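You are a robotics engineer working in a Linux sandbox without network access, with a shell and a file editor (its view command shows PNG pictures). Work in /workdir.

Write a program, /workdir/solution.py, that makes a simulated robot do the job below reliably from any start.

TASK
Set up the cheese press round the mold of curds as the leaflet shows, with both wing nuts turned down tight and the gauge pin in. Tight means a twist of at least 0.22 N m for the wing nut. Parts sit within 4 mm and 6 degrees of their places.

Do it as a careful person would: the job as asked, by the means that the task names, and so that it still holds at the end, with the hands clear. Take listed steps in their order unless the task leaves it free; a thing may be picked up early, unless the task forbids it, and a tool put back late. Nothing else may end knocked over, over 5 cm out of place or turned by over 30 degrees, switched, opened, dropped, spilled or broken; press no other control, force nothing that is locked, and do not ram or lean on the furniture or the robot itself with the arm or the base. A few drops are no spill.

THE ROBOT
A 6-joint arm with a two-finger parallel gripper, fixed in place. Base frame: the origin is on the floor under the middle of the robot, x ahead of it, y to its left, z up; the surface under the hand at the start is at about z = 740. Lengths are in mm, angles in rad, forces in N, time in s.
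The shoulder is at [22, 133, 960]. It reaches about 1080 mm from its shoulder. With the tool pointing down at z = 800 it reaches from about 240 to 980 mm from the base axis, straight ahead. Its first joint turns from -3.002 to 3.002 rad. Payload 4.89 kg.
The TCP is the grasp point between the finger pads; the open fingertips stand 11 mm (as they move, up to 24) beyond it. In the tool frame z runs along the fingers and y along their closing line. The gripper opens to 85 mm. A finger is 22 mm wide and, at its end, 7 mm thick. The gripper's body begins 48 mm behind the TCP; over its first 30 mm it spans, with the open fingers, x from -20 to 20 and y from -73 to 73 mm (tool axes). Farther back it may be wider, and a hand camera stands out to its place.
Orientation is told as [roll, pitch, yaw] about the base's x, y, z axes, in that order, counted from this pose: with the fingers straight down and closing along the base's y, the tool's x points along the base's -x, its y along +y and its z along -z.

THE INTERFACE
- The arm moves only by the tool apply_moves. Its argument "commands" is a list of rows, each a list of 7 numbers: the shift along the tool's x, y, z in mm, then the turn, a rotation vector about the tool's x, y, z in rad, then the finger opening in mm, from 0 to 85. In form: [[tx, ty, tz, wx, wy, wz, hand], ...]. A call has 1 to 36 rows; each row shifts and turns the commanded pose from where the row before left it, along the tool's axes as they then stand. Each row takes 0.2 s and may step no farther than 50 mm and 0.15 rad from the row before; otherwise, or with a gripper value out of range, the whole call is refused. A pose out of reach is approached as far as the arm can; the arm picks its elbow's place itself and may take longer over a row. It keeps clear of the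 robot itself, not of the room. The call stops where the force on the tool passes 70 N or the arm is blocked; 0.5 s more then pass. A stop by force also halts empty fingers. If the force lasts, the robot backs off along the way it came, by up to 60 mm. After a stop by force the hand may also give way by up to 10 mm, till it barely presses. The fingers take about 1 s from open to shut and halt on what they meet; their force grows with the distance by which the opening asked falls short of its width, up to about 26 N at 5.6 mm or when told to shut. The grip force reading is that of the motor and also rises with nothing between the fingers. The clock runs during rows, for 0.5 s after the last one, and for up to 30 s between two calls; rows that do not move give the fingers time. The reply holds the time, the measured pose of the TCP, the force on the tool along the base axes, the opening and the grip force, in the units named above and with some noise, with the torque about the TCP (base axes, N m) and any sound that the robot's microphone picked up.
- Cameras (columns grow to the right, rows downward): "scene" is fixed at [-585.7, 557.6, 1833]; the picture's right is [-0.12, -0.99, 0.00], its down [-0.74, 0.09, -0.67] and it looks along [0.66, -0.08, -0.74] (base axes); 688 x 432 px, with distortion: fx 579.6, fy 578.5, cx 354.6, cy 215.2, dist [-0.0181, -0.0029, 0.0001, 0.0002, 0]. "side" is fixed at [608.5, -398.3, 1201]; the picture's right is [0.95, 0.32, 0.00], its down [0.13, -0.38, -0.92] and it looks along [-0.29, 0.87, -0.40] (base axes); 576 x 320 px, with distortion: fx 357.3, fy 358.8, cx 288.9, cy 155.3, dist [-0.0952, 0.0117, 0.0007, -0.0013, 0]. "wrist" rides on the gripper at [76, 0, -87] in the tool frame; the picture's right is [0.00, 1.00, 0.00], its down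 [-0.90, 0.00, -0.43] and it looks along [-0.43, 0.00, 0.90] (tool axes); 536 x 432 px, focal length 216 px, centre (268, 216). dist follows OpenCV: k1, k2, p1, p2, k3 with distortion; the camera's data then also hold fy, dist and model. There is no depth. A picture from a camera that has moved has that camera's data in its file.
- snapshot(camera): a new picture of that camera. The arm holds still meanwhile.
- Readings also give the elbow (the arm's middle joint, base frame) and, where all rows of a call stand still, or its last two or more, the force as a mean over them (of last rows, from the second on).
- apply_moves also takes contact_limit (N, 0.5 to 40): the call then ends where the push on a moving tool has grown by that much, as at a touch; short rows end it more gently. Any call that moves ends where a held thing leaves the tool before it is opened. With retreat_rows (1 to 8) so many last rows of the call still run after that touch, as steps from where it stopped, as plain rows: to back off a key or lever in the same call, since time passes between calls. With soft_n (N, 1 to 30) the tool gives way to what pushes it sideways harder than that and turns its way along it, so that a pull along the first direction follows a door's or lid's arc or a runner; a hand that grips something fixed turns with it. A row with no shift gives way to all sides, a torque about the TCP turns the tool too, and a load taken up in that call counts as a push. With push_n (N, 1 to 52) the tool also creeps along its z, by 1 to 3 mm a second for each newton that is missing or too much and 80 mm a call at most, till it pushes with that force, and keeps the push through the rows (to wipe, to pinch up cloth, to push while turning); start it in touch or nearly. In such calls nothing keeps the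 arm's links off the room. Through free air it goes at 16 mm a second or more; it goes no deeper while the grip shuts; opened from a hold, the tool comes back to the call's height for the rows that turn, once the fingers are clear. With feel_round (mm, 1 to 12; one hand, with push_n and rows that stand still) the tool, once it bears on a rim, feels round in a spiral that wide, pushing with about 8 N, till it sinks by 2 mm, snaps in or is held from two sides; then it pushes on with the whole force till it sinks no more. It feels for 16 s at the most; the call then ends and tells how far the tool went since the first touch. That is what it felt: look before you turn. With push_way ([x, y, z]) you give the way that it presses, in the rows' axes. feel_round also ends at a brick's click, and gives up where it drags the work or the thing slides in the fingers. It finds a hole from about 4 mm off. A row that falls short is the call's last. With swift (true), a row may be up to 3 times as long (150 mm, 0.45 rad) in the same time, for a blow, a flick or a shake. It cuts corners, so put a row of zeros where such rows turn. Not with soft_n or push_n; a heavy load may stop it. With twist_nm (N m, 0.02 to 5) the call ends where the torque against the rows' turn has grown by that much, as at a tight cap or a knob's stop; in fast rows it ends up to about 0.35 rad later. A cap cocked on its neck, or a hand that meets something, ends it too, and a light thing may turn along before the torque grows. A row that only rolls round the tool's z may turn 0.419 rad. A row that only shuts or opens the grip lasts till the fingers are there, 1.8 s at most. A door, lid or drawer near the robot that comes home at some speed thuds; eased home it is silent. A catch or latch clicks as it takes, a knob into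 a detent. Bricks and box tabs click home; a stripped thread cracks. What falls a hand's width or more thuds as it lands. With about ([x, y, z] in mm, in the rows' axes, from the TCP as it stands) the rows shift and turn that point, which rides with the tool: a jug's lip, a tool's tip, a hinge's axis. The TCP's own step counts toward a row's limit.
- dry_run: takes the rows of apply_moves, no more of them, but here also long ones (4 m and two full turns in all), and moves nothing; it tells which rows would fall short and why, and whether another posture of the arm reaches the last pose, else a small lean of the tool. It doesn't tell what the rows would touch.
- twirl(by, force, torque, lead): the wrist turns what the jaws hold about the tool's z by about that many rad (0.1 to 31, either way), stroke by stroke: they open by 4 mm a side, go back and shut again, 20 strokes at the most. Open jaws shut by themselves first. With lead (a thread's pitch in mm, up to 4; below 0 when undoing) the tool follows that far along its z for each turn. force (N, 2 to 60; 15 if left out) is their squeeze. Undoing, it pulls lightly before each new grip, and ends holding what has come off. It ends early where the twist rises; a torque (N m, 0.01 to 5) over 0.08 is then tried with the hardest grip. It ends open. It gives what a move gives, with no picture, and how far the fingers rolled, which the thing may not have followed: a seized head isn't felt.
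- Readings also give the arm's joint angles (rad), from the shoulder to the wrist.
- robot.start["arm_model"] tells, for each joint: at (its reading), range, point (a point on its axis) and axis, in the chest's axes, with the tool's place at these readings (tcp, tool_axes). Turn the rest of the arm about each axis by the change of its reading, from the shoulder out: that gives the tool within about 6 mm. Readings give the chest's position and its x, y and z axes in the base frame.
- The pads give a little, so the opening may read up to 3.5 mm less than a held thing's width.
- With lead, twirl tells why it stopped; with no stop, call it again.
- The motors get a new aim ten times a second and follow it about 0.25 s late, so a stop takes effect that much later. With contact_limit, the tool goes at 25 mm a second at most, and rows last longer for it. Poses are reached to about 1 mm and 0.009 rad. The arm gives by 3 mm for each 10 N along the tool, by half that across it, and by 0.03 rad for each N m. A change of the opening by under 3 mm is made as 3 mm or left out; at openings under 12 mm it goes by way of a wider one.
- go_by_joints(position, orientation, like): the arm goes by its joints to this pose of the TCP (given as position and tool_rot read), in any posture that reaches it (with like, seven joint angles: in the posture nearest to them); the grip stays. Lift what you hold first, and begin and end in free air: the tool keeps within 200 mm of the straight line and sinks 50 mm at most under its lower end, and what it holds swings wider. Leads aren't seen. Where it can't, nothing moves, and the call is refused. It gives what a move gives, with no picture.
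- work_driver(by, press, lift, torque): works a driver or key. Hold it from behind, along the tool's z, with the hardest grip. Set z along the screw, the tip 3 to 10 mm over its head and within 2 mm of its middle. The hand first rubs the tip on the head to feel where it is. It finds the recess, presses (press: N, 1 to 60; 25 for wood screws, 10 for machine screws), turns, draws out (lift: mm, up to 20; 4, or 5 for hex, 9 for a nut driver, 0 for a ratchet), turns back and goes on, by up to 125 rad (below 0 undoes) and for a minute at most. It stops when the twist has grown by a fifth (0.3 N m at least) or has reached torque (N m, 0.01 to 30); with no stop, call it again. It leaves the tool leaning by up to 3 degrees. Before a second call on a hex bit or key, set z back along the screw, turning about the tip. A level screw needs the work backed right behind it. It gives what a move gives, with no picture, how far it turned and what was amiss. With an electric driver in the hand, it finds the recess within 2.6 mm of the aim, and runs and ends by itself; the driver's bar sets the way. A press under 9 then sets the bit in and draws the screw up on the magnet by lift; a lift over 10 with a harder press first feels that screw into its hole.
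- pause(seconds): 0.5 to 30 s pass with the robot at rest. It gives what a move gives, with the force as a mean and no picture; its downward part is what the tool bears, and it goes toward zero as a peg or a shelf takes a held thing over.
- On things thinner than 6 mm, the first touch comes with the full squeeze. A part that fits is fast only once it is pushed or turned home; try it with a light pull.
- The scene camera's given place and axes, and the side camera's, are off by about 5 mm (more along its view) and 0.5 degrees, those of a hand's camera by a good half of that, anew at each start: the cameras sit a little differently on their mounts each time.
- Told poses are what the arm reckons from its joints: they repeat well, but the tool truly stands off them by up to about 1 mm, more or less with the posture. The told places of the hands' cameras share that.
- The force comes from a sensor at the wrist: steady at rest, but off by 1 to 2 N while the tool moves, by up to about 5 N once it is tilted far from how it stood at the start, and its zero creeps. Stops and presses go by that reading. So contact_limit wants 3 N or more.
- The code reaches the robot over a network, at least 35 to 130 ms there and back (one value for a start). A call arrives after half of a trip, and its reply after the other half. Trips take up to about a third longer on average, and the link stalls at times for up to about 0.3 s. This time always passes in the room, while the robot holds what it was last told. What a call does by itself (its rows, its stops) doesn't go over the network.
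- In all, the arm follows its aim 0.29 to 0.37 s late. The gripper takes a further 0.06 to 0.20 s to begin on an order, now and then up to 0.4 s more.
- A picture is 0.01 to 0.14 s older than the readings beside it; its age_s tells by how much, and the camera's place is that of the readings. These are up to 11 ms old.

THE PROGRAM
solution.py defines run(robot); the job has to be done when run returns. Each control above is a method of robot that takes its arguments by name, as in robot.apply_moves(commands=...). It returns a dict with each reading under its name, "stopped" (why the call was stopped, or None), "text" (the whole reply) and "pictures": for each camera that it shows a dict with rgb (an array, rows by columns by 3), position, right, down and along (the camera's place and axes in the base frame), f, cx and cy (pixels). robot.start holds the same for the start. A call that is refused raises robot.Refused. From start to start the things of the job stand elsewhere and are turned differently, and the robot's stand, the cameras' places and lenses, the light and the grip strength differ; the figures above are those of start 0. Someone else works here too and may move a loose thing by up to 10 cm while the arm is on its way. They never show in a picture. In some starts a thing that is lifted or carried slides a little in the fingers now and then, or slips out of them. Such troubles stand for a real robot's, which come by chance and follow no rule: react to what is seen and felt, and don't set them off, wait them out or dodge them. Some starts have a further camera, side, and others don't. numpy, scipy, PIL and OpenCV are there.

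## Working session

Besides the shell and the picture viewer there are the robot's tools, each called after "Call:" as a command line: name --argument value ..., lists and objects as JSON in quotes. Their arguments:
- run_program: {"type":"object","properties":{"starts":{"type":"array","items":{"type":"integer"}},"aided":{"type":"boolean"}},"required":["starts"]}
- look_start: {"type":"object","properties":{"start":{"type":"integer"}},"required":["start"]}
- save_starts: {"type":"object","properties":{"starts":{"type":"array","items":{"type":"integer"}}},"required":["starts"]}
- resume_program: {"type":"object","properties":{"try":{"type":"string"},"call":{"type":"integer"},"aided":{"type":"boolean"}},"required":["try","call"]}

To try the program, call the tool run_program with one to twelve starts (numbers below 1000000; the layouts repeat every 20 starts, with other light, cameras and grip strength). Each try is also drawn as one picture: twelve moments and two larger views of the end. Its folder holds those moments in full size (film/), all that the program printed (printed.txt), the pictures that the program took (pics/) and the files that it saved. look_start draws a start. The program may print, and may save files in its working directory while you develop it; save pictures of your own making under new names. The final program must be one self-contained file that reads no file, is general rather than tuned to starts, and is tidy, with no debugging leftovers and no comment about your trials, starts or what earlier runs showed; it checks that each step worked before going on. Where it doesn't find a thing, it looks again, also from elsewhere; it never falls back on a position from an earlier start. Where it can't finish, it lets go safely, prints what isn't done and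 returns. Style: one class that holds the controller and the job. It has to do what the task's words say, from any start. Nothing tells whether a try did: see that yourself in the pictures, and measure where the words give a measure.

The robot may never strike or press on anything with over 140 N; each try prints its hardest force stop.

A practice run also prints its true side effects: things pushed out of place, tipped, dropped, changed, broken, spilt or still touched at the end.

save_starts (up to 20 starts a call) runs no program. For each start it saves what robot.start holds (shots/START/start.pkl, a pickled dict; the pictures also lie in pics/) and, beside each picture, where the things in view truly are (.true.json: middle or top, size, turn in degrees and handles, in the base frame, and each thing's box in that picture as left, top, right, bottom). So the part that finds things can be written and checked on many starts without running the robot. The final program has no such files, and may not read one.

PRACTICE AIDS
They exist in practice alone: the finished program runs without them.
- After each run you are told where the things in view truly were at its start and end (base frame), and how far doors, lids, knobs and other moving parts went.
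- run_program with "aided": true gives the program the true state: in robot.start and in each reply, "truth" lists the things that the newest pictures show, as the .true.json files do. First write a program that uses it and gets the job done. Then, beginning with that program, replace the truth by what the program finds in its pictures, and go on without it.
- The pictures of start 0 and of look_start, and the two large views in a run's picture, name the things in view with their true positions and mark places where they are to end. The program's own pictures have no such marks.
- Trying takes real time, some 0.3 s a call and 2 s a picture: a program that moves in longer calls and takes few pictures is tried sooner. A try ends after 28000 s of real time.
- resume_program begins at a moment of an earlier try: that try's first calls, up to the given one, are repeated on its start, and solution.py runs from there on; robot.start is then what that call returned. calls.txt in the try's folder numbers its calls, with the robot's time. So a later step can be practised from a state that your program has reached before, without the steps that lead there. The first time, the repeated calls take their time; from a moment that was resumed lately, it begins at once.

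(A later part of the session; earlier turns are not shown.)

Call:
run_program --starts '[4014,4100,4202,4304,4409,4510,4612,4713,4817,4916,5006,5108]' --aided false

```text
start 4014: the program ran to its end; ended at 1278 s after 648 calls; force stops 0; side effects: none; picture: runs/046_start4014/film.png
truly, at the start (base frame, mm): cheese press base middle [502.0, 530.0, 853.0], turned -45.0 degrees; whey dish middle [371.0, 725.0, 763.0], turned -45.0 degrees; curd mold middle [230.0, 767.0, 784.0], turned -45.0 degrees; follower disc middle [207.0, 527.0, 763.0], turned 91.0 degrees; pusher block middle [145.0, 633.0, 771.0], turned -91.0 degrees; press bar middle [395.0, 388.0, 760.0], turned 163.0 degrees; top bar middle [749.0, 381.0, 758.0], turned -48.0 degrees; spring seat middle [659.0, 378.0, 756.0], turned -127.0 degrees; press spring middle [674.0, 309.0, 768.0], turned -55.0 degrees; brass collar middle [806.0, 213.0, 744.0], turned 130.0 degrees; spring seat middle [553.0, 132.0, 744.0], turned -19.0 degrees; press spring middle [661.0, 128.0, 768.0], turned -67.0 degrees; brass collar middle [544.0, 287.0, 756.0], turned 132.0 degrees; gauge pin middle [672.0, 170.0, 792.0], turned -45.0 degrees; wing nut middle [597.0, 204.0, 760.0], turned -26.0 degrees; wing nut middle [849.0, 261.0, 749.0], turned 18.0 degrees
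truly, at the end (base frame, mm): cheese press base middle [502.0, 530.0, 853.0], turned -45.0 degrees; whey dish middle [502.0, 530.0, 790.0], turned -76.0 degrees; curd mold middle [502.0, 531.0, 815.0], turned -45.0 degrees; follower disc middle [502.0, 529.0, 837.0], turned 75.0 degrees; pusher block middle [502.0, 529.0, 850.0], turned -78.0 degrees; press bar middle [502.0, 530.0, 877.0], turned 135.0 degrees; top bar middle [502.0, 531.0, 931.0], turned -45.0 degrees; spring seat middle [434.0, 598.0, 889.0], turned -84.0 degrees; press spring middle [436.0, 597.0, 909.0], turned -25.0 degrees; brass collar middle [569.0, 464.0, 941.0], turned 180.0 degrees; spring seat middle [569.0, 464.0, 889.0], turned -9.0 degrees; press spring middle [570.0, 463.0, 909.0], turned -16.0 degrees; brass collar middle [435.0, 598.0, 941.0], turned 147.0 degrees; gauge pin middle [502.0, 531.0, 925.0], turned 18.0 degrees; wing nut middle [569.0, 463.0, 955.0], turned 70.0 degrees; wing nut middle [435.0, 598.0, 955.0], turned 86.0 degrees

start 4100: the program ran to its end; ended at 1357 s after 745 calls; force stops 0; side effects: none; picture: runs/046_start4100/film.png
truly, at the start (base frame, mm): cheese press base middle [361.0, 530.0, 853.0], turned -45.0 degrees; whey dish middle [230.0, 725.0, 763.0], turned -45.0 degrees; curd mold middle [88.0, 767.0, 784.0], turned -45.0 degrees; follower disc middle [102.0, 568.0, 766.0], turned 113.0 degrees; pusher block middle [-17.0, 686.0, 771.0], turned -63.0 degrees; press bar middle [254.0, 463.0, 760.0], turned 130.0 degrees; top bar middle [626.0, 385.0, 758.0], turned -45.0 degrees; spring seat middle [402.0, 254.0, 756.0], turned -137.0 degrees; press spring middle [615.0, 130.0, 756.0], turned 123.0 degrees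; brass collar middle [477.0, 257.0, 756.0], turned -87.0 degrees; spring seat middle [496.0, 325.0, 756.0], turned 73.0 degrees; press spring middle [392.0, 183.0, 749.0], turned 135.0 degrees; brass collar middle [617.0, 275.0, 756.0], turned -102.0 degrees; gauge pin middle [530.0, 170.0, 792.0], turned -45.0 degrees; wing nut middle [504.0, 99.0, 750.0], turned 66.0 degrees; wing nut middle [519.0, 371.0, 760.0], turned 90.0 degrees
truly, at the end (base frame, mm): cheese press base middle [360.0, 530.0, 853.0], turned -45.0 degrees; whey dish middle [360.0, 532.0, 790.0], turned -100.0 degrees; curd mold middle [361.0, 531.0, 815.0], turned -56.0 degrees; follower disc middle [360.0, 530.0, 837.0], turned 108.0 degrees; pusher block middle [360.0, 531.0, 850.0], turned -100.0 degrees; press bar middle [360.0, 531.0, 877.0], turned 135.0 degrees; top bar middle [360.0, 531.0, 931.0], turned -45.0 degrees; spring seat middle [293.0, 597.0, 889.0], turned -141.0 degrees; press spring middle [426.0, 463.0, 909.0], turned 152.0 degrees; brass collar middle [293.0, 598.0, 941.0], turned -79.0 degrees; spring seat middle [427.0, 463.0, 889.0], turned 105.0 degrees; press spring middle [293.0, 598.0, 909.0], turned -165.0 degrees; brass collar middle [427.0, 463.0, 941.0], turned -77.0 degrees; gauge pin middle [359.0, 530.0, 925.0], turned -42.0 degrees; wing nut middle [293.0, 598.0, 955.0], turned 149.0 degrees; wing nut middle [427.0, 463.0, 955.0], turned 69.0 degrees
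Trying again, as the spring is not in its place.
Trying again, as something is in the way of the fingers.

start 4202: the program ran to its end; ended at 1172 s after 592 calls; force stops 0; side effects: none; picture: runs/046_start4202/film.png
truly, at the start (base frame, mm): cheese press base middle [573.0, 582.0, 853.0], turned 133.0 degrees; whey dish middle [406.0, 760.0, 763.0], turned -45.0 degrees; curd mold middle [265.0, 803.0, 784.0], turned -45.0 degrees; follower disc middle [293.0, 654.0, 766.0], turned -45.0 degrees; pusher block middle [179.0, 679.0, 771.0], turned -32.0 degrees; press bar middle [374.0, 492.0, 760.0], turned -18.0 degrees; top bar middle [802.0, 421.0, 758.0], turned -45.0 degrees; spring seat middle [626.0, 173.0, 744.0], turned 2.0 degrees; press spring middle [781.0, 365.0, 768.0], turned -108.0 degrees; brass collar middle [780.0, 274.0, 756.0], turned -148.0 degrees; spring seat middle [589.0, 308.0, 756.0], turned -68.0 degrees; press spring middle [542.0, 292.0, 768.0], turned 157.0 degrees; brass collar middle [621.0, 233.0, 756.0], turned 60.0 degrees; gauge pin middle [707.0, 205.0, 792.0], turned -45.0 degrees; wing nut middle [663.0, 304.0, 760.0], turned 31.0 degrees; wing nut middle [694.0, 447.0, 760.0], turned -142.0 degrees
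truly, at the end (base frame, mm): cheese press base middle [573.0, 582.0, 853.0], turned 133.0 degrees; whey dish middle [573.0, 581.0, 790.0], turned -80.0 degrees; curd mold middle [573.0, 582.0, 815.0], turned -44.0 degrees; follower disc middle [573.0, 583.0, 837.0], turned -81.0 degrees; pusher block middle [574.0, 584.0, 850.0], turned -68.0 degrees; press bar middle [573.0, 582.0, 877.0], turned -47.0 degrees; top bar middle [573.0, 582.0, 931.0], turned -47.0 degrees; spring seat middle [638.0, 513.0, 889.0], turned -12.0 degrees; press spring middle [638.0, 512.0, 909.0], turned -79.0 degrees; brass collar middle [638.0, 513.0, 941.0], turned -124.0 degrees; spring seat middle [509.0, 652.0, 889.0], turned -41.0 degrees; press spring middle [508.0, 651.0, 909.0], turned -139.0 degrees; brass collar middle [509.0, 653.0, 941.0], turned 59.0 degrees; gauge pin middle [572.0, 582.0, 925.0], turned 14.0 degrees; wing nut middle [638.0, 512.0, 955.0], turned 75.0 degrees; wing nut middle [509.0, 652.0, 955.0], turned 147.0 degrees

start 4304: the program ran to its end; ended at 1282 s after 623 calls; force stops 0; side effects: none; picture: runs/046_start4304/film.png
truly, at the start (base frame, mm): cheese press base middle [396.0, 566.0, 853.0], turned -45.0 degrees; whey dish middle [265.0, 760.0, 763.0], turned -45.0 degrees; curd mold middle [124.0, 803.0, 784.0], turned -45.0 degrees; follower disc middle [147.0, 612.0, 766.0], turned 30.0 degrees; pusher block middle [-32.0, 744.0, 769.0], turned -171.0 degrees; press bar middle [290.0, 460.0, 760.0], turned -45.0 degrees; top bar middle [661.0, 421.0, 758.0], turned -45.0 degrees; spring seat middle [571.0, 320.0, 756.0], turned 178.0 degrees; press spring middle [491.0, 155.0, 756.0], turned -31.0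 degrees; brass collar middle [618.0, 204.0, 756.0], turned -154.0 degrees; spring seat middle [428.0, 230.0, 744.0], turned 41.0 degrees; press spring middle [633.0, 257.0, 768.0], turned 166.0 degrees; brass collar middle [545.0, 264.0, 756.0], turned -121.0 degrees; gauge pin middle [566.0, 205.0, 792.0], turned -45.0 degrees; wing nut middle [619.0, 349.0, 760.0], turned 175.0 degrees; wing nut middle [580.0, 161.0, 760.0], turned -58.0 degrees
truly, at the end (base frame, mm): cheese press base middle [396.0, 566.0, 853.0], turned -45.0 degrees; whey dish middle [397.0, 566.0, 790.0], turned -105.0 degrees; curd mold middle [397.0, 566.0, 815.0], turned -51.0 degrees; follower disc middle [396.0, 565.0, 837.0], turned -7.0 degrees; pusher block middle [396.0, 566.0, 850.0], turned 177.0 degrees; press bar middle [396.0, 565.0, 877.0], turned -45.0 degrees; top bar middle [397.0, 566.0, 931.0], turned -45.0 degrees; spring seat middle [463.0, 499.0, 889.0], turned -152.0 degrees; press spring middle [329.0, 633.0, 909.0], turned -12.0 degrees; brass collar middle [463.0, 498.0, 941.0], turned -144.0 degrees; spring seat middle [330.0, 633.0, 889.0], turned 119.0 degrees; press spring middle [462.0, 499.0, 909.0], turned 179.0 degrees; brass collar middle [329.0, 633.0, 941.0], turned -105.0 degrees; gauge pin middle [397.0, 566.0, 925.0], turned 20.0 degrees; wing nut middle [463.0, 498.0, 955.0], turned 132.0 degrees; wing nut middle [329.0, 633.0, 955.0], turned 153.0 degrees

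start 4409: the program ran to its end; ended at 1356 s after 680 calls; force stops 0; side effects: none; picture: runs/046_start4409/film.png
truly, at the start (base frame, mm): cheese press base middle [537.0, 495.0, 853.0], turned -45.0 degrees; whey dish middle [406.0, 690.0, 763.0], turned -45.0 degrees; curd mold middle [265.0, 732.0, 784.0], turned -45.0 degrees; follower disc middle [285.0, 459.0, 765.0], turned -132.0 degrees; pusher block middle [163.0, 603.0, 771.0], turned 32.0 degrees; press bar middle [484.0, 366.0, 760.0], turned 136.0 degrees; top bar middle [802.0, 350.0, 758.0], turned -45.0 degrees; spring seat middle [694.0, 395.0, 756.0], turned -45.0 degrees; press spring middle [594.0, 130.0, 756.0], turned -113.0 degrees; brass collar middle [605.0, 259.0, 756.0], turned 6.0 degrees; spring seat middle [751.0, 308.0, 756.0], turned 129.0 degrees; press spring middle [614.0, 198.0, 768.0], turned -115.0 degrees; brass collar middle [665.0, 272.0, 756.0], turned 38.0 degrees; gauge pin middle [707.0, 134.0, 792.0], turned -45.0 degrees; wing nut middle [678.0, 172.0, 760.0], turned -48.0 degrees; wing nut middle [682.0, 82.0, 760.0], turned -160.0 degrees
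truly, at the end (base frame, mm): cheese press base middle [538.0, 495.0, 853.0], turned -45.0 degrees; whey dish middle [539.0, 496.0, 790.0], turned -105.0 degrees; curd mold middle [538.0, 495.0, 815.0], turned -45.0 degrees; follower disc middle [538.0, 495.0, 837.0], turned 176.0 degrees; pusher block middle [538.0, 495.0, 850.0], turned 0.0 degrees; press bar middle [538.0, 496.0, 877.0], turned 135.0 degrees; top bar middle [537.0, 496.0, 931.0], turned -45.0 degrees; spring seat middle [471.0, 562.0, 889.0], turned -37.0 degrees; press spring middle [471.0, 561.0, 909.0], turned -85.0 degrees; brass collar middle [471.0, 563.0, 941.0], turned 32.0 degrees; spring seat middle [605.0, 428.0, 889.0], turned 150.0 degrees; press spring middle [605.0, 426.0, 909.0], turned -78.0 degrees; brass collar middle [605.0, 428.0, 941.0], turned 62.0 degrees; gauge pin middle [538.0, 496.0, 925.0], turned 18.0 degrees; wing nut middle [471.0, 562.0, 955.0], turned 150.0 degrees; wing nut middle [605.0, 428.0, 955.0], turned 127.0 degrees
Trying again, as the spring is no longer where it was.

start 4510: the program ran to its end; ended at 1220 s after 628 calls; force stops 0; side effects: none; picture: runs/046_start4510/film.png
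truly, at the start (base frame, mm): cheese press base middle [431.0, 460.0, 853.0], turned -45.0 degrees; whey dish middle [301.0, 654.0, 763.0], turned -45.0 degrees; curd mold middle [159.0, 697.0, 784.0], turned -45.0 degrees; follower disc middle [164.0, 518.0, 766.0], turned 146.0 degrees; pusher block middle [19.0, 566.0, 766.0], turned -5.0 degrees; press bar middle [350.0, 305.0, 760.0], turned 130.0 degrees; top bar middle [724.0, 314.0, 758.0], turned -148.0 degrees; spring seat middle [508.0, 175.0, 756.0], turned -7.0 degrees; press spring middle [498.0, 48.0, 756.0], turned -87.0 degrees; brass collar middle [687.0, 179.0, 756.0], turned -128.0 degrees; spring seat middle [555.0, 258.0, 756.0], turned 40.0 degrees; press spring middle [687.0, 125.0, 768.0], turned 81.0 degrees; brass collar middle [762.0, 145.0, 744.0], turned -96.0 degrees; gauge pin middle [601.0, 99.0, 792.0], turned -45.0 degrees; wing nut middle [480.0, 226.0, 760.0], turned -1.0 degrees; wing nut middle [615.0, 11.0, 748.0], turned -100.0 degrees
truly, at the end (base frame, mm): cheese press base middle [431.0, 460.0, 853.0], turned -45.0 degrees; whey dish middle [432.0, 460.0, 790.0], turned -115.0 degrees; curd mold middle [431.0, 460.0, 815.0], turned -54.0 degrees; follower disc middle [431.0, 459.0, 837.0], turned 103.0 degrees; pusher block middle [431.0, 460.0, 850.0], turned -87.0 degrees; press bar middle [431.0, 459.0, 877.0], turned 135.0 degrees; top bar middle [432.0, 459.0, 931.0], turned -45.0 degrees; spring seat middle [498.0, 392.0, 889.0], turned -8.0 degrees; press spring middle [363.0, 525.0, 909.0], turned -74.0 degrees; brass collar middle [364.0, 526.0, 941.0], turned -48.0 degrees; spring seat middle [364.0, 526.0, 889.0], turned 51.0 degrees; press spring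 middle [497.0, 393.0, 909.0], turned 99.0 degrees; brass collar middle [498.0, 392.0, 941.0], turned -58.0 degrees; gauge pin middle [432.0, 459.0, 925.0], turned -30.0 degrees; wing nut middle [499.0, 392.0, 955.0], turned 88.0 degrees; wing nut middle [364.0, 527.0, 955.0], turned 162.0 degrees
Trying again, as the nut doesn't come along.

start 4612: the program ran to its end; ended at 1117 s after 600 calls; force stops 0; side effects: none; picture: runs/046_start4612/film.png
truly, at the start (base frame, mm): cheese press base middle [502.0, 672.0, 853.0], turned -45.0 degrees; whey dish middle [371.0, 866.0, 763.0], turned -45.0 degrees; curd mold middle [230.0, 909.0, 784.0], turned -45.0 degrees; follower disc middle [143.0, 727.0, 762.0], turned -69.0 degrees; pusher block middle [109.0, 894.0, 767.0], turned 82.0 degrees; press bar middle [363.0, 588.0, 760.0], turned -51.0 degrees; top bar middle [721.0, 559.0, 758.0], turned 3.0 degrees; spring seat middle [698.0, 381.0, 756.0], turned -57.0 degrees; press spring middle [677.0, 422.0, 768.0], turned -69.0 degrees; brass collar middle [619.0, 343.0, 756.0], turned 18.0 degrees; spring seat middle [771.0, 322.0, 744.0], turned -141.0 degrees; press spring middle [569.0, 362.0, 768.0], turned 139.0 degrees; brass collar middle [515.0, 385.0, 756.0], turned 154.0 degrees; gauge pin middle [672.0, 311.0, 792.0], turned -45.0 degrees; wing nut middle [582.0, 406.0, 760.0], turned -53.0 degrees; wing nut middle [537.0, 288.0, 749.0], turned 126.0 degrees
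truly, at the end (base frame, mm): cheese press base middle [501.0, 672.0, 853.0], turned -45.0 degrees; whey dish middle [501.0, 671.0, 790.0], turned -34.0 degrees; curd mold middle [501.0, 672.0, 815.0], turned -95.0 degrees; follower disc middle [500.0, 672.0, 837.0], turned -131.0 degrees; pusher block middle [499.0, 672.0, 850.0], turned 11.0 degrees; press bar middle [501.0, 672.0, 877.0], turned -45.0 degrees; top bar middle [501.0, 672.0, 931.0], turned -45.0 degrees; spring seat middle [435.0, 739.0, 889.0], turned 2.0 degrees; press spring middle [569.0, 606.0, 909.0], turned -41.0 degrees; brass collar middle [569.0, 605.0, 941.0], turned 57.0 degrees; spring seat middle [568.0, 605.0, 889.0], turned -105.0 degrees; press spring middle [434.0, 740.0, 909.0], turned -136.0 degrees; brass collar middle [434.0, 739.0, 941.0], turned -120.0 degrees; gauge pin middle [502.0, 673.0, 925.0], turned 16.0 degrees; wing nut middle [434.0, 739.0, 955.0], turned 152.0 degrees; wing nut middle [568.0, 604.0, 955.0], turned 114.0 degrees

start 4713: the program ran to its end; ended at 1185 s after 634 calls; force stops 0; side effects: none; picture: runs/046_start4713/film.png
truly, at the start (base frame, mm): cheese press base middle [490.0, 619.0, 853.0], turned -47.0 degrees; whey dish middle [336.0, 831.0, 763.0], turned -45.0 degrees; curd mold middle [194.0, 873.0, 784.0], turned -45.0 degrees; follower disc middle [176.0, 671.0, 766.0], turned 124.0 degrees; pusher block middle [53.0, 835.0, 767.0], turned -68.0 degrees; press bar middle [377.0, 524.0, 760.0], turned -46.0 degrees; top bar middle [684.0, 528.0, 758.0], turned -153.0 degrees; spring seat middle [479.0, 358.0, 756.0], turned -96.0 degrees; press spring middle [602.0, 360.0, 768.0], turned -33.0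 degrees; brass collar middle [698.0, 418.0, 756.0], turned 30.0 degrees; spring seat middle [540.0, 392.0, 756.0], turned -13.0 degrees; press spring middle [489.0, 307.0, 756.0], turned 9.0 degrees; brass collar middle [551.0, 200.0, 744.0], turned -128.0 degrees; gauge pin middle [636.0, 276.0, 792.0], turned -45.0 degrees; wing nut middle [592.0, 315.0, 760.0], turned -62.0 degrees; wing nut middle [622.0, 183.0, 749.0], turned -53.0 degrees
truly, at the end (base frame, mm): cheese press base middle [491.0, 620.0, 853.0], turned -47.0 degrees; whey dish middle [491.0, 620.0, 790.0], turned -65.0 degrees; curd mold middle [492.0, 621.0, 815.0], turned -100.0 degrees; follower disc middle [491.0, 621.0, 837.0], turned 108.0 degrees; pusher block middle [490.0, 621.0, 850.0], turned -132.0 degrees; press bar middle [491.0, 620.0, 877.0], turned -47.0 degrees; top bar middle [491.0, 621.0, 931.0], turned 133.0 degrees; spring seat middle [426.0, 689.0, 889.0], turned -20.0 degrees; press spring middle [556.0, 550.0, 909.0], turned -9.0 degrees; brass collar middle [426.0, 690.0, 941.0], turned 53.0 degrees; spring seat middle [556.0, 551.0, 889.0], turned 2.0 degrees; press spring middle [426.0, 690.0, 909.0], turned 27.0 degrees; brass collar middle [556.0, 551.0, 941.0], turned -95.0 degrees; gauge pin middle [491.0, 620.0, 925.0], turned 13.0 degrees; wing nut middle [426.0, 689.0, 955.0], turned 127.0 degrees; wing nut middle [556.0, 550.0, 955.0], turned 132.0 degrees

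start 4817: the program ran to its end; ended at 1274 s after 680 calls; force stops 0; side effects: none; picture: runs/046_start4817/film.png
truly, at the start (base frame, mm): cheese press base middle [414.0, 583.0, 853.0], turned -46.0 degrees; whey dish middle [265.0, 760.0, 763.0], turned -45.0 degrees; curd mold middle [154.0, 871.0, 784.0], turned -129.0 degrees; follower disc middle [160.0, 624.0, 766.0], turned 146.0 degrees; pusher block middle [-28.0, 690.0, 766.0], turned -92.0 degrees; press bar middle [327.0, 425.0, 760.0], turned 134.0 degrees; top bar middle [661.0, 421.0, 758.0], turned -45.0 degrees; spring seat middle [525.0, 235.0, 756.0], turned 105.0 degrees; press spring middle [409.0, 241.0, 749.0], turned 134.0 degrees; brass collar middle [638.0, 262.0, 756.0], turned 170.0 degrees; spring seat middle [396.0, 277.0, 753.0], turned -43.0 degrees; press spring middle [559.0, 416.0, 768.0], turned 138.0 degrees; brass collar middle [438.0, 332.0, 756.0], turned -171.0 degrees; gauge pin middle [566.0, 205.0, 792.0], turned -45.0 degrees; wing nut middle [714.0, 273.0, 750.0], turned 69.0 degrees; wing nut middle [456.0, 216.0, 750.0], turned 118.0 degrees
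truly, at the end (base frame, mm): cheese press base middle [414.0, 583.0, 853.0], turned -46.0 degrees; whey dish middle [414.0, 584.0, 790.0], turned -39.0 degrees; curd mold middle [413.0, 583.0, 815.0], turned -140.0 degrees; follower disc middle [413.0, 584.0, 837.0], turned 103.0 degrees; pusher block middle [412.0, 583.0, 850.0], turned -100.0 degrees; press bar middle [414.0, 583.0, 877.0], turned 134.0 degrees; top bar middle [413.0, 583.0, 931.0], turned -46.0 degrees; spring seat middle [479.0, 515.0, 889.0], turned 152.0 degrees; press spring middle [348.0, 652.0, 909.0], turned 11.0 degrees; brass collar middle [480.0, 515.0, 941.0], turned -150.0 degrees; spring seat middle [347.0, 651.0, 889.0], turned -65.0 degrees; press spring middle [479.0, 514.0, 909.0], turned 156.0 degrees; brass collar middle [347.0, 651.0, 941.0], turned -173.0 degrees; gauge pin middle [413.0, 583.0, 925.0], turned 29.0 degrees; wing nut middle [347.0, 651.0, 955.0], turned 128.0 degrees; wing nut middle [480.0, 515.0, 955.0], turned 134.0 degrees
Trying again, as the dish is no longer where it was.
Trying again, as the spring can't be brought to its place.

start 4916: the program ran to its end; ended at 1177 s after 625 calls; force stops 0; side effects: none; picture: runs/046_start4916/film.png
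truly, at the start (base frame, mm): cheese press base middle [537.0, 495.0, 853.0], turned -45.0 degrees; whey dish middle [406.0, 690.0, 763.0], turned -45.0 degrees; curd mold middle [265.0, 732.0, 784.0], turned -45.0 degrees; follower disc middle [223.0, 552.0, 766.0], turned -115.0 degrees; pusher block middle [128.0, 696.0, 768.0], turned 44.0 degrees; press bar middle [444.0, 348.0, 760.0], turned 103.0 degrees; top bar middle [802.0, 350.0, 758.0], turned -45.0 degrees; spring seat middle [776.0, 221.0, 756.0], turned 146.0 degrees; press spring middle [687.0, 365.0, 768.0], turned -64.0 degrees; brass collar middle [624.0, 251.0, 756.0], turned -172.0 degrees; spring seat middle [820.0, 242.0, 756.0], turned -35.0 degrees; press spring middle [664.0, 333.0, 768.0], turned 77.0 degrees; brass collar middle [612.0, 101.0, 744.0], turned 163.0 degrees; gauge pin middle [707.0, 134.0, 792.0], turned -45.0 degrees; wing nut middle [832.0, 159.0, 749.0], turned -164.0 degrees; wing nut middle [567.0, 142.0, 749.0], turned -79.0 degrees
truly, at the end (base frame, mm): cheese press base middle [537.0, 495.0, 853.0], turned -45.0 degrees; whey dish middle [538.0, 496.0, 790.0], turned -109.0 degrees; curd mold middle [538.0, 494.0, 815.0], turned -94.0 degrees; follower disc middle [539.0, 496.0, 837.0], turned -119.0 degrees; pusher block middle [539.0, 496.0, 850.0], turned -46.0 degrees; press bar middle [538.0, 495.0, 877.0], turned 135.0 degrees; top bar middle [537.0, 495.0, 931.0], turned -45.0 degrees; spring seat middle [470.0, 563.0, 889.0], turned 180.0 degrees; press spring middle [470.0, 561.0, 909.0], turned -39.0 degrees; brass collar middle [471.0, 562.0, 941.0], turned -150.0 degrees; spring seat middle [604.0, 428.0, 889.0], turned -33.0 degrees;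 press spring middle [603.0, 428.0, 909.0], turned 100.0 degrees; brass collar middle [604.0, 429.0, 941.0], turned 160.0 degrees; gauge pin middle [538.0, 495.0, 925.0], turned -31.0 degrees; wing nut middle [604.0, 428.0, 955.0], turned 120.0 degrees; wing nut middle [470.0, 562.0, 955.0], turned 141.0 degrees
Trying again, as the pusher is no longer where it was.

start 5006: the program ran to its end; ended at 1802 s after 705 calls; force stops 0; side effects: cheese spring on the floor; picture: runs/046_start5006/film.png
truly, at the start (base frame, mm): cheese press base middle [431.0, 530.0, 853.0], turned -45.0 degrees; whey dish middle [300.0, 725.0, 763.0], turned -45.0 degrees; curd mold middle [159.0, 767.0, 784.0], turned -45.0 degrees; follower disc middle [155.0, 562.0, 766.0], turned 155.0 degrees; pusher block middle [66.0, 637.0, 771.0], turned -40.0 degrees; press bar middle [308.0, 442.0, 760.0], turned -49.0 degrees; top bar middle [696.0, 386.0, 758.0], turned -45.0 degrees; spring seat middle [580.0, 272.0, 756.0], turned 5.0 degrees; press spring middle [673.0, 141.0, 749.0], turned 44.0 degrees; brass collar middle [476.0, 165.0, 744.0], turned 173.0 degrees; spring seat middle [749.0, 234.0, 744.0], turned -63.0 degrees; press spring middle [649.0, 297.0, 768.0], turned -19.0 degrees; brass collar middle [423.0, 255.0, 751.0], turned -15.0 degrees; gauge pin middle [601.0, 170.0, 792.0], turned -45.0 degrees; wing nut middle [640.0, 221.0, 760.0], turned -127.0 degrees; wing nut middle [601.0, 113.0, 760.0], turned -58.0 degrees
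truly, at the end (base frame, mm): cheese press base middle [431.0, 530.0, 853.0], turned -45.0 degrees; whey dish middle [432.0, 531.0, 790.0], turned -126.0 degrees; curd mold middle [432.0, 531.0, 815.0], turned -47.0 degrees; follower disc middle [432.0, 529.0, 837.0], turned 128.0 degrees; pusher block middle [432.0, 530.0, 851.0], turned -31.0 degrees; press bar middle [432.0, 530.0, 878.0], turned -45.0 degrees; top bar middle [696.0, 386.0, 758.0], turned -45.0 degrees; spring seat middle [364.0, 598.0, 890.0], turned 45.0 degrees; press spring middle [286.0, 449.0, 9.0], turned 88.0 degrees; brass collar middle [476.0, 165.0, 744.0], turned 173.0 degrees; spring seat middle [498.0, 464.0, 890.0], turned -38.0 degrees; press spring middle [497.0, 463.0, 910.0], turned -21.0 degrees; brass collar middle [423.0, 255.0, 751.0], turned -14.0 degrees; gauge pin middle [601.0, 170.0, 792.0], turned -45.0 degrees; wing nut middle [642.0, 223.0, 760.0], turned -127.0 degrees; wing nut middle [600.0, 114.0, 761.0], turned -58.0 degrees
Trying again, as the spring is not in its place.
Trying again, as the spring is nowhere to be seen.
Trying again, as the spring is nowhere to be seen.
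Trying again, as the spring is nowhere to be seen.
Not finished, as the spring is nowhere to be seen. Not in place: spring, top bar, collar, collar, nut, nut, pin.
The wing nuts are not both tight.

start 5108: the program ran to its end; ended at 175 s after 81 calls; force stops 0; side effects: none; picture: runs/046_start5108/film.png
truly, at the start (base frame, mm): cheese press base middle [467.0, 707.0, 853.0], turned -45.0 degrees; whey dish middle [336.0, 902.0, 763.0], turned -45.0 degrees; curd mold middle [194.0, 944.0, 784.0], turned -45.0 degrees; follower disc middle [223.0, 795.0, 766.0], turned -45.0 degrees; pusher block middle [78.0, 805.0, 768.0], turned -148.0 degrees; press bar middle [328.0, 636.0, 760.0], turned -61.0 degrees; top bar middle [728.0, 593.0, 758.0], turned 142.0 degrees; spring seat middle [709.0, 520.0, 756.0], turned 103.0 degrees; press spring middle [530.0, 431.0, 768.0], turned -178.0 degrees; brass collar middle [734.0, 423.0, 756.0], turned -150.0 degrees; spring seat middle [627.0, 271.0, 752.0], turned -3.0 degrees; press spring middle [559.0, 304.0, 749.0], turned -44.0 degrees; brass collar middle [764.0, 479.0, 756.0], turned -162.0 degrees; gauge pin middle [636.0, 346.0, 792.0], turned -45.0 degrees; wing nut middle [496.0, 488.0, 760.0], turned 71.0 degrees; wing nut middle [711.0, 362.0, 760.0], turned -135.0 degrees
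truly, at the end (base frame, mm): cheese press base middle [467.0, 707.0, 853.0], turned -45.0 degrees; whey dish middle [336.0, 902.0, 763.0], turned -45.0 degrees; curd mold middle [194.0, 944.0, 784.0], turned -45.0 degrees; follower disc middle [223.0, 795.0, 766.0], turned -45.0 degrees; pusher block middle [78.0, 805.0, 768.0], turned -148.0 degrees; press bar middle [328.0, 636.0, 760.0], turned -61.0 degrees; top bar middle [728.0, 593.0, 758.0], turned 142.0 degrees; spring seat middle [709.0, 520.0, 756.0], turned 103.0 degrees; press spring middle [530.0, 431.0, 768.0], turned -178.0 degrees; brass collar middle [734.0, 423.0, 756.0], turned -150.0 degrees; spring seat middle [627.0, 271.0, 752.0], turned -3.0 degrees; press spring middle [559.0, 304.0, 749.0], turned -44.0 degrees; brass collar middle [764.0, 479.0, 756.0], turned -162.0 degrees; gauge pin middle [636.0, 346.0, 792.0], turned -45.0 degrees; wing nut middle [496.0, 488.0, 760.0], turned 71.0 degrees; wing nut middle [711.0, 362.0, 760.0], turned -135.0 degrees
Trying again, as no free way for the arm.
Trying again, as no free way for the arm.
Trying again, as no free way for the arm.
Trying again, as no free way for the arm.
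Trying again, as no free way for the arm.
Trying again, as no free way for the arm.
Trying again, as no free way for the arm.
Not finished, as no free way for the arm. Not in place: dish, mold, follower, pusher, press bar, seat, seat, spring, spring, top bar, collar, collar, nut, nut, pin.
The wing nuts are not both tight.
```

```bash
cd /workdir; ls runs/046_start5108 runs/046_start5108/pics | head -80; tail -32 runs/046_start5108/calls.txt | cut -c1-260; sed -n 140,250p src/5_control.py
```

```text
runs/046_start5108:
calls.txt
film
film.png
pics
printed.txt
solution.py

runs/046_start5108/pics:
000_scene.json
000_scene.png
000_side.json
000_side.png
000_wrist.json
000_wrist.png
002_scene.json
002_scene.png
005_wrist.json
005_wrist.png
008_wrist.json
008_wrist.png
010_wrist.json
010_wrist.png
015_scene.json
015_scene.png
018_wrist.json
018_wrist.png
021_wrist.json
021_wrist.png
023_wrist.json
023_wrist.png
028_scene.json
028_scene.png
031_wrist.json
031_wrist.png
034_wrist.json
034_wrist.png
036_wrist.json
036_wrist.png
041_scene.json
041_scene.png
044_wrist.json
044_wrist.png
047_wrist.json
047_wrist.png
049_wrist.json
049_wrist.png
054_scene.json
054_scene.png
057_wrist.json
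057_wrist.png
060_wrist.json
060_wrist.png
062_wrist.json
062_wrist.png
067_scene.json
067_scene.png
070_wrist.json
070_wrist.png
072_wrist.json
072_wrist.png
075_wrist.json
075_wrist.png
079_scene.json
079_scene.png
082_wrist.json
082_wrist.png
084_wrist.json
084_wrist.png
087_wrist.json
087_wrist.png
091_scene.json
091_scene.png
093_wrist.json
093_wrist.png
096_wrist.json
096_wrist.png
098_wrist.json
098_wrist.png
50 109.1 s apply_moves
51 110.0 s apply_moves
52 110.1 s snapshot
53 117.5 s apply_moves
54 117.6 s snapshot
55 123.0 s apply_moves
56 123.0 s snapshot
57 126.4 s apply_moves
58 126.5 s snapshot
59 128.6 s apply_moves
60 130.7 s apply_moves
61 131.7 s apply_moves
62 131.7 s snapshot
63 139.4 s apply_moves
64 139.5 s snapshot
65 144.8 s apply_moves
66 144.9 s snapshot
67 148.3 s apply_moves
68 148.3 s snapshot
69 150.6 s apply_moves
70 152.5 s apply_moves
71 153.5 s apply_moves
72 153.5 s snapshot
73 160.8 s apply_moves
74 160.8 s snapshot
75 166.2 s apply_moves
76 166.2 s snapshot
77 169.6 s apply_moves
78 169.7 s snapshot
79 171.7 s apply_moves
80 173.6 s apply_moves
81 174.7 s apply_moves
        return joints is not None and bool(
            ((joints > self.arm.limits[:, 0] + margin) & (joints < self.arm.limits[:, 1] - margin)).all()
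            and abs(np.sin(joints[4])) > 0.25 and joints[2] < 2.72 - 2 * margin)

    def posture(self, tool):
        """The joint angles for a pose, elbow up as at the start, or None where it is out of reach."""
        joints = self.arm.at.copy()
        start = arm_pose(self.arm, joints)[0]
        joints[0] += heading(tool[:3, 3]) - heading(start[:3, 3])
        start = arm_pose(self.arm, joints)[0]
        level = pose(tool[:3, 3], swing(start[:3, 2], tool[:3, 2]) @ start[:3, :3])
        for stage in poses_between(start, level, 300)[2::3] + [level]:
            joints = arm_joints(self.arm, stage, joints)
            if joints is None:
                return None
        joints[5] = (joints[5] + rotvec(inverse(level) @ tool)[2] + np.pi) % (2 * np.pi) - np.pi
        return joints if self.within_limits(joints, 0.1) else None

    def way_up(self, end, height, slant):
        """Poses from one end of a way up to a height; at the end of the arm's reach they slant toward the robot."""
        rise = self.table + height - end[2, 3]
        if rise <= 0:
            return [end]
        knee, top = [end], shifted(end, rise * Z)
        if slant and self.posture(top) is None:
            if rise > 30 and self.posture(shifted(end, 45 * Z)) is not None:
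                knee.append(shifted(end, 30 * Z))
            top = shifted(top, -slant * rise * bearing(heading(end[:3, 3])))
        return knee + poses_between(knee[-1], top) + [top]

    def way_to(self, goal):
        """Poses of a free way to a goal: up, across and down; from under a bar, first back along the tool."""
        start, points = self.tool(), self.obstacles()
        openings = {round(self.reading["grip_width"])} | (set() if self.held else {round(self.opening)})

        def gap(tool):
            return min(self.clearance(tool, opening, points, self.grip) for opening in openings)

        def backed_out(end):
            for depth in range(0, 101, 25) if end[2, 2] > -0.99 else ():
                leg = [end @ pose(-back * Z) for back in range(0, depth + 1, 25)]
                if all(gap(shifted(leg[-1], rise * Z)) >= least for rise in range(20, 201, 20)):
                    return leg
            return [end]

        def free(way, ends, margin):
            joints = self.joints()
            for before, tool in zip([start] + way, way):
                joints = arm_joints(self.arm, tool, joints)
                upright = min(flat_distance(tool[:3, 3], end[:3, 3]) for end in ends) < 1
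                if (not self.arm_is_free(joints, points, 6.0) or gap(tool) < (least if upright else margin)
                        or gap(shifted(tool, (before - tool)[:3, 3] / 2)) < least):
                    return False
            return True

        least = min(5.0, gap(start) - 1.5, gap(goal) - 1.5)
        out, into = backed_out(start), backed_out(goal)
        for (margin, slant), height in product(((16, 0), (16, 0.7), (16, 0.3), (8, 0.3), (8, 0.7)),
                                               (125, 190, 260, 310, 370)):
            up, down = (leg[:-1] + self.way_up(leg[-1], height, slant) for leg in (out, into))
            for long_way in (False, True):
                way = up[1:] + poses_between(up[-1], down[-1], long_way=long_way) + down[-2::-1]
                if free(way, out + into, margin):
                    return way
        return None

    def travel(self, goal):
        """Goes through free air to a pose and comes to rest there."""
        way = self.way_to(goal)
        if way is None:
            raise Setback("no free way for the arm")
        self.follow(way)

    # ------------------------------------------------------------------------ looking

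    def snap(self, camera="wrist"):
        return self.robot.snapshot(camera=camera)["pictures"][camera]

    def view(self, picture=None):
        """A calibrated view of the hand camera, with the tool's pose at that moment."""
        picture = self.snap() if picture is None else picture
        told = told_camera(picture)
        tool = told @ inverse(self.mount)
        load = (self.held.part.solids, tool @ self.grip) if self.held else ([], tool)
        view = make_view(picture, told @ self.mount_error,
                         [(hand(round(self.reading["grip_width"])).solids[3:], tool), load])
        view.tool = tool
        return view

    def among(self, views, place, *ignore):
        """The views with the known things around a place in the way."""
        near = [(thing.part.solids, thing.pose) for thing in self.others(self.held, *ignore) + [self.mat]
                if flat_distance(thing.pose[:3, 3], place) < thing.part.radius + 110]
        return [behind(view, near) for view in views]

    def look_at(self, place, spots=((70, 0), (-5, 65), (-5, -65)), lowest=105):
        """Views of a place from above; each spot is where it is to lie along the tool's x and y."""
        if not self.held:
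            self.opening = 85.0
        views, points = [], self.obstacles()
        for spot in spots:
            for lift, swerve in product((0, 40, 85, 145), (0, 0.7, -0.7, 1.5, -1.5, 2.3, -2.3)):
                axes = tool_axes(heading(self.base.pose[:3, 1]) + swerve)
                tool = pose(place + (lowest + lift) * Z - axes @ (*spot, 0), axes)
                if (self.clearance(tool, 85, points, self.grip) > 18
                        and self.arm_is_free(self.posture(tool), points) and self.way_to(tool)):
                    self.travel(tool)
                    views.append(self.view())
                    break
        return views
```

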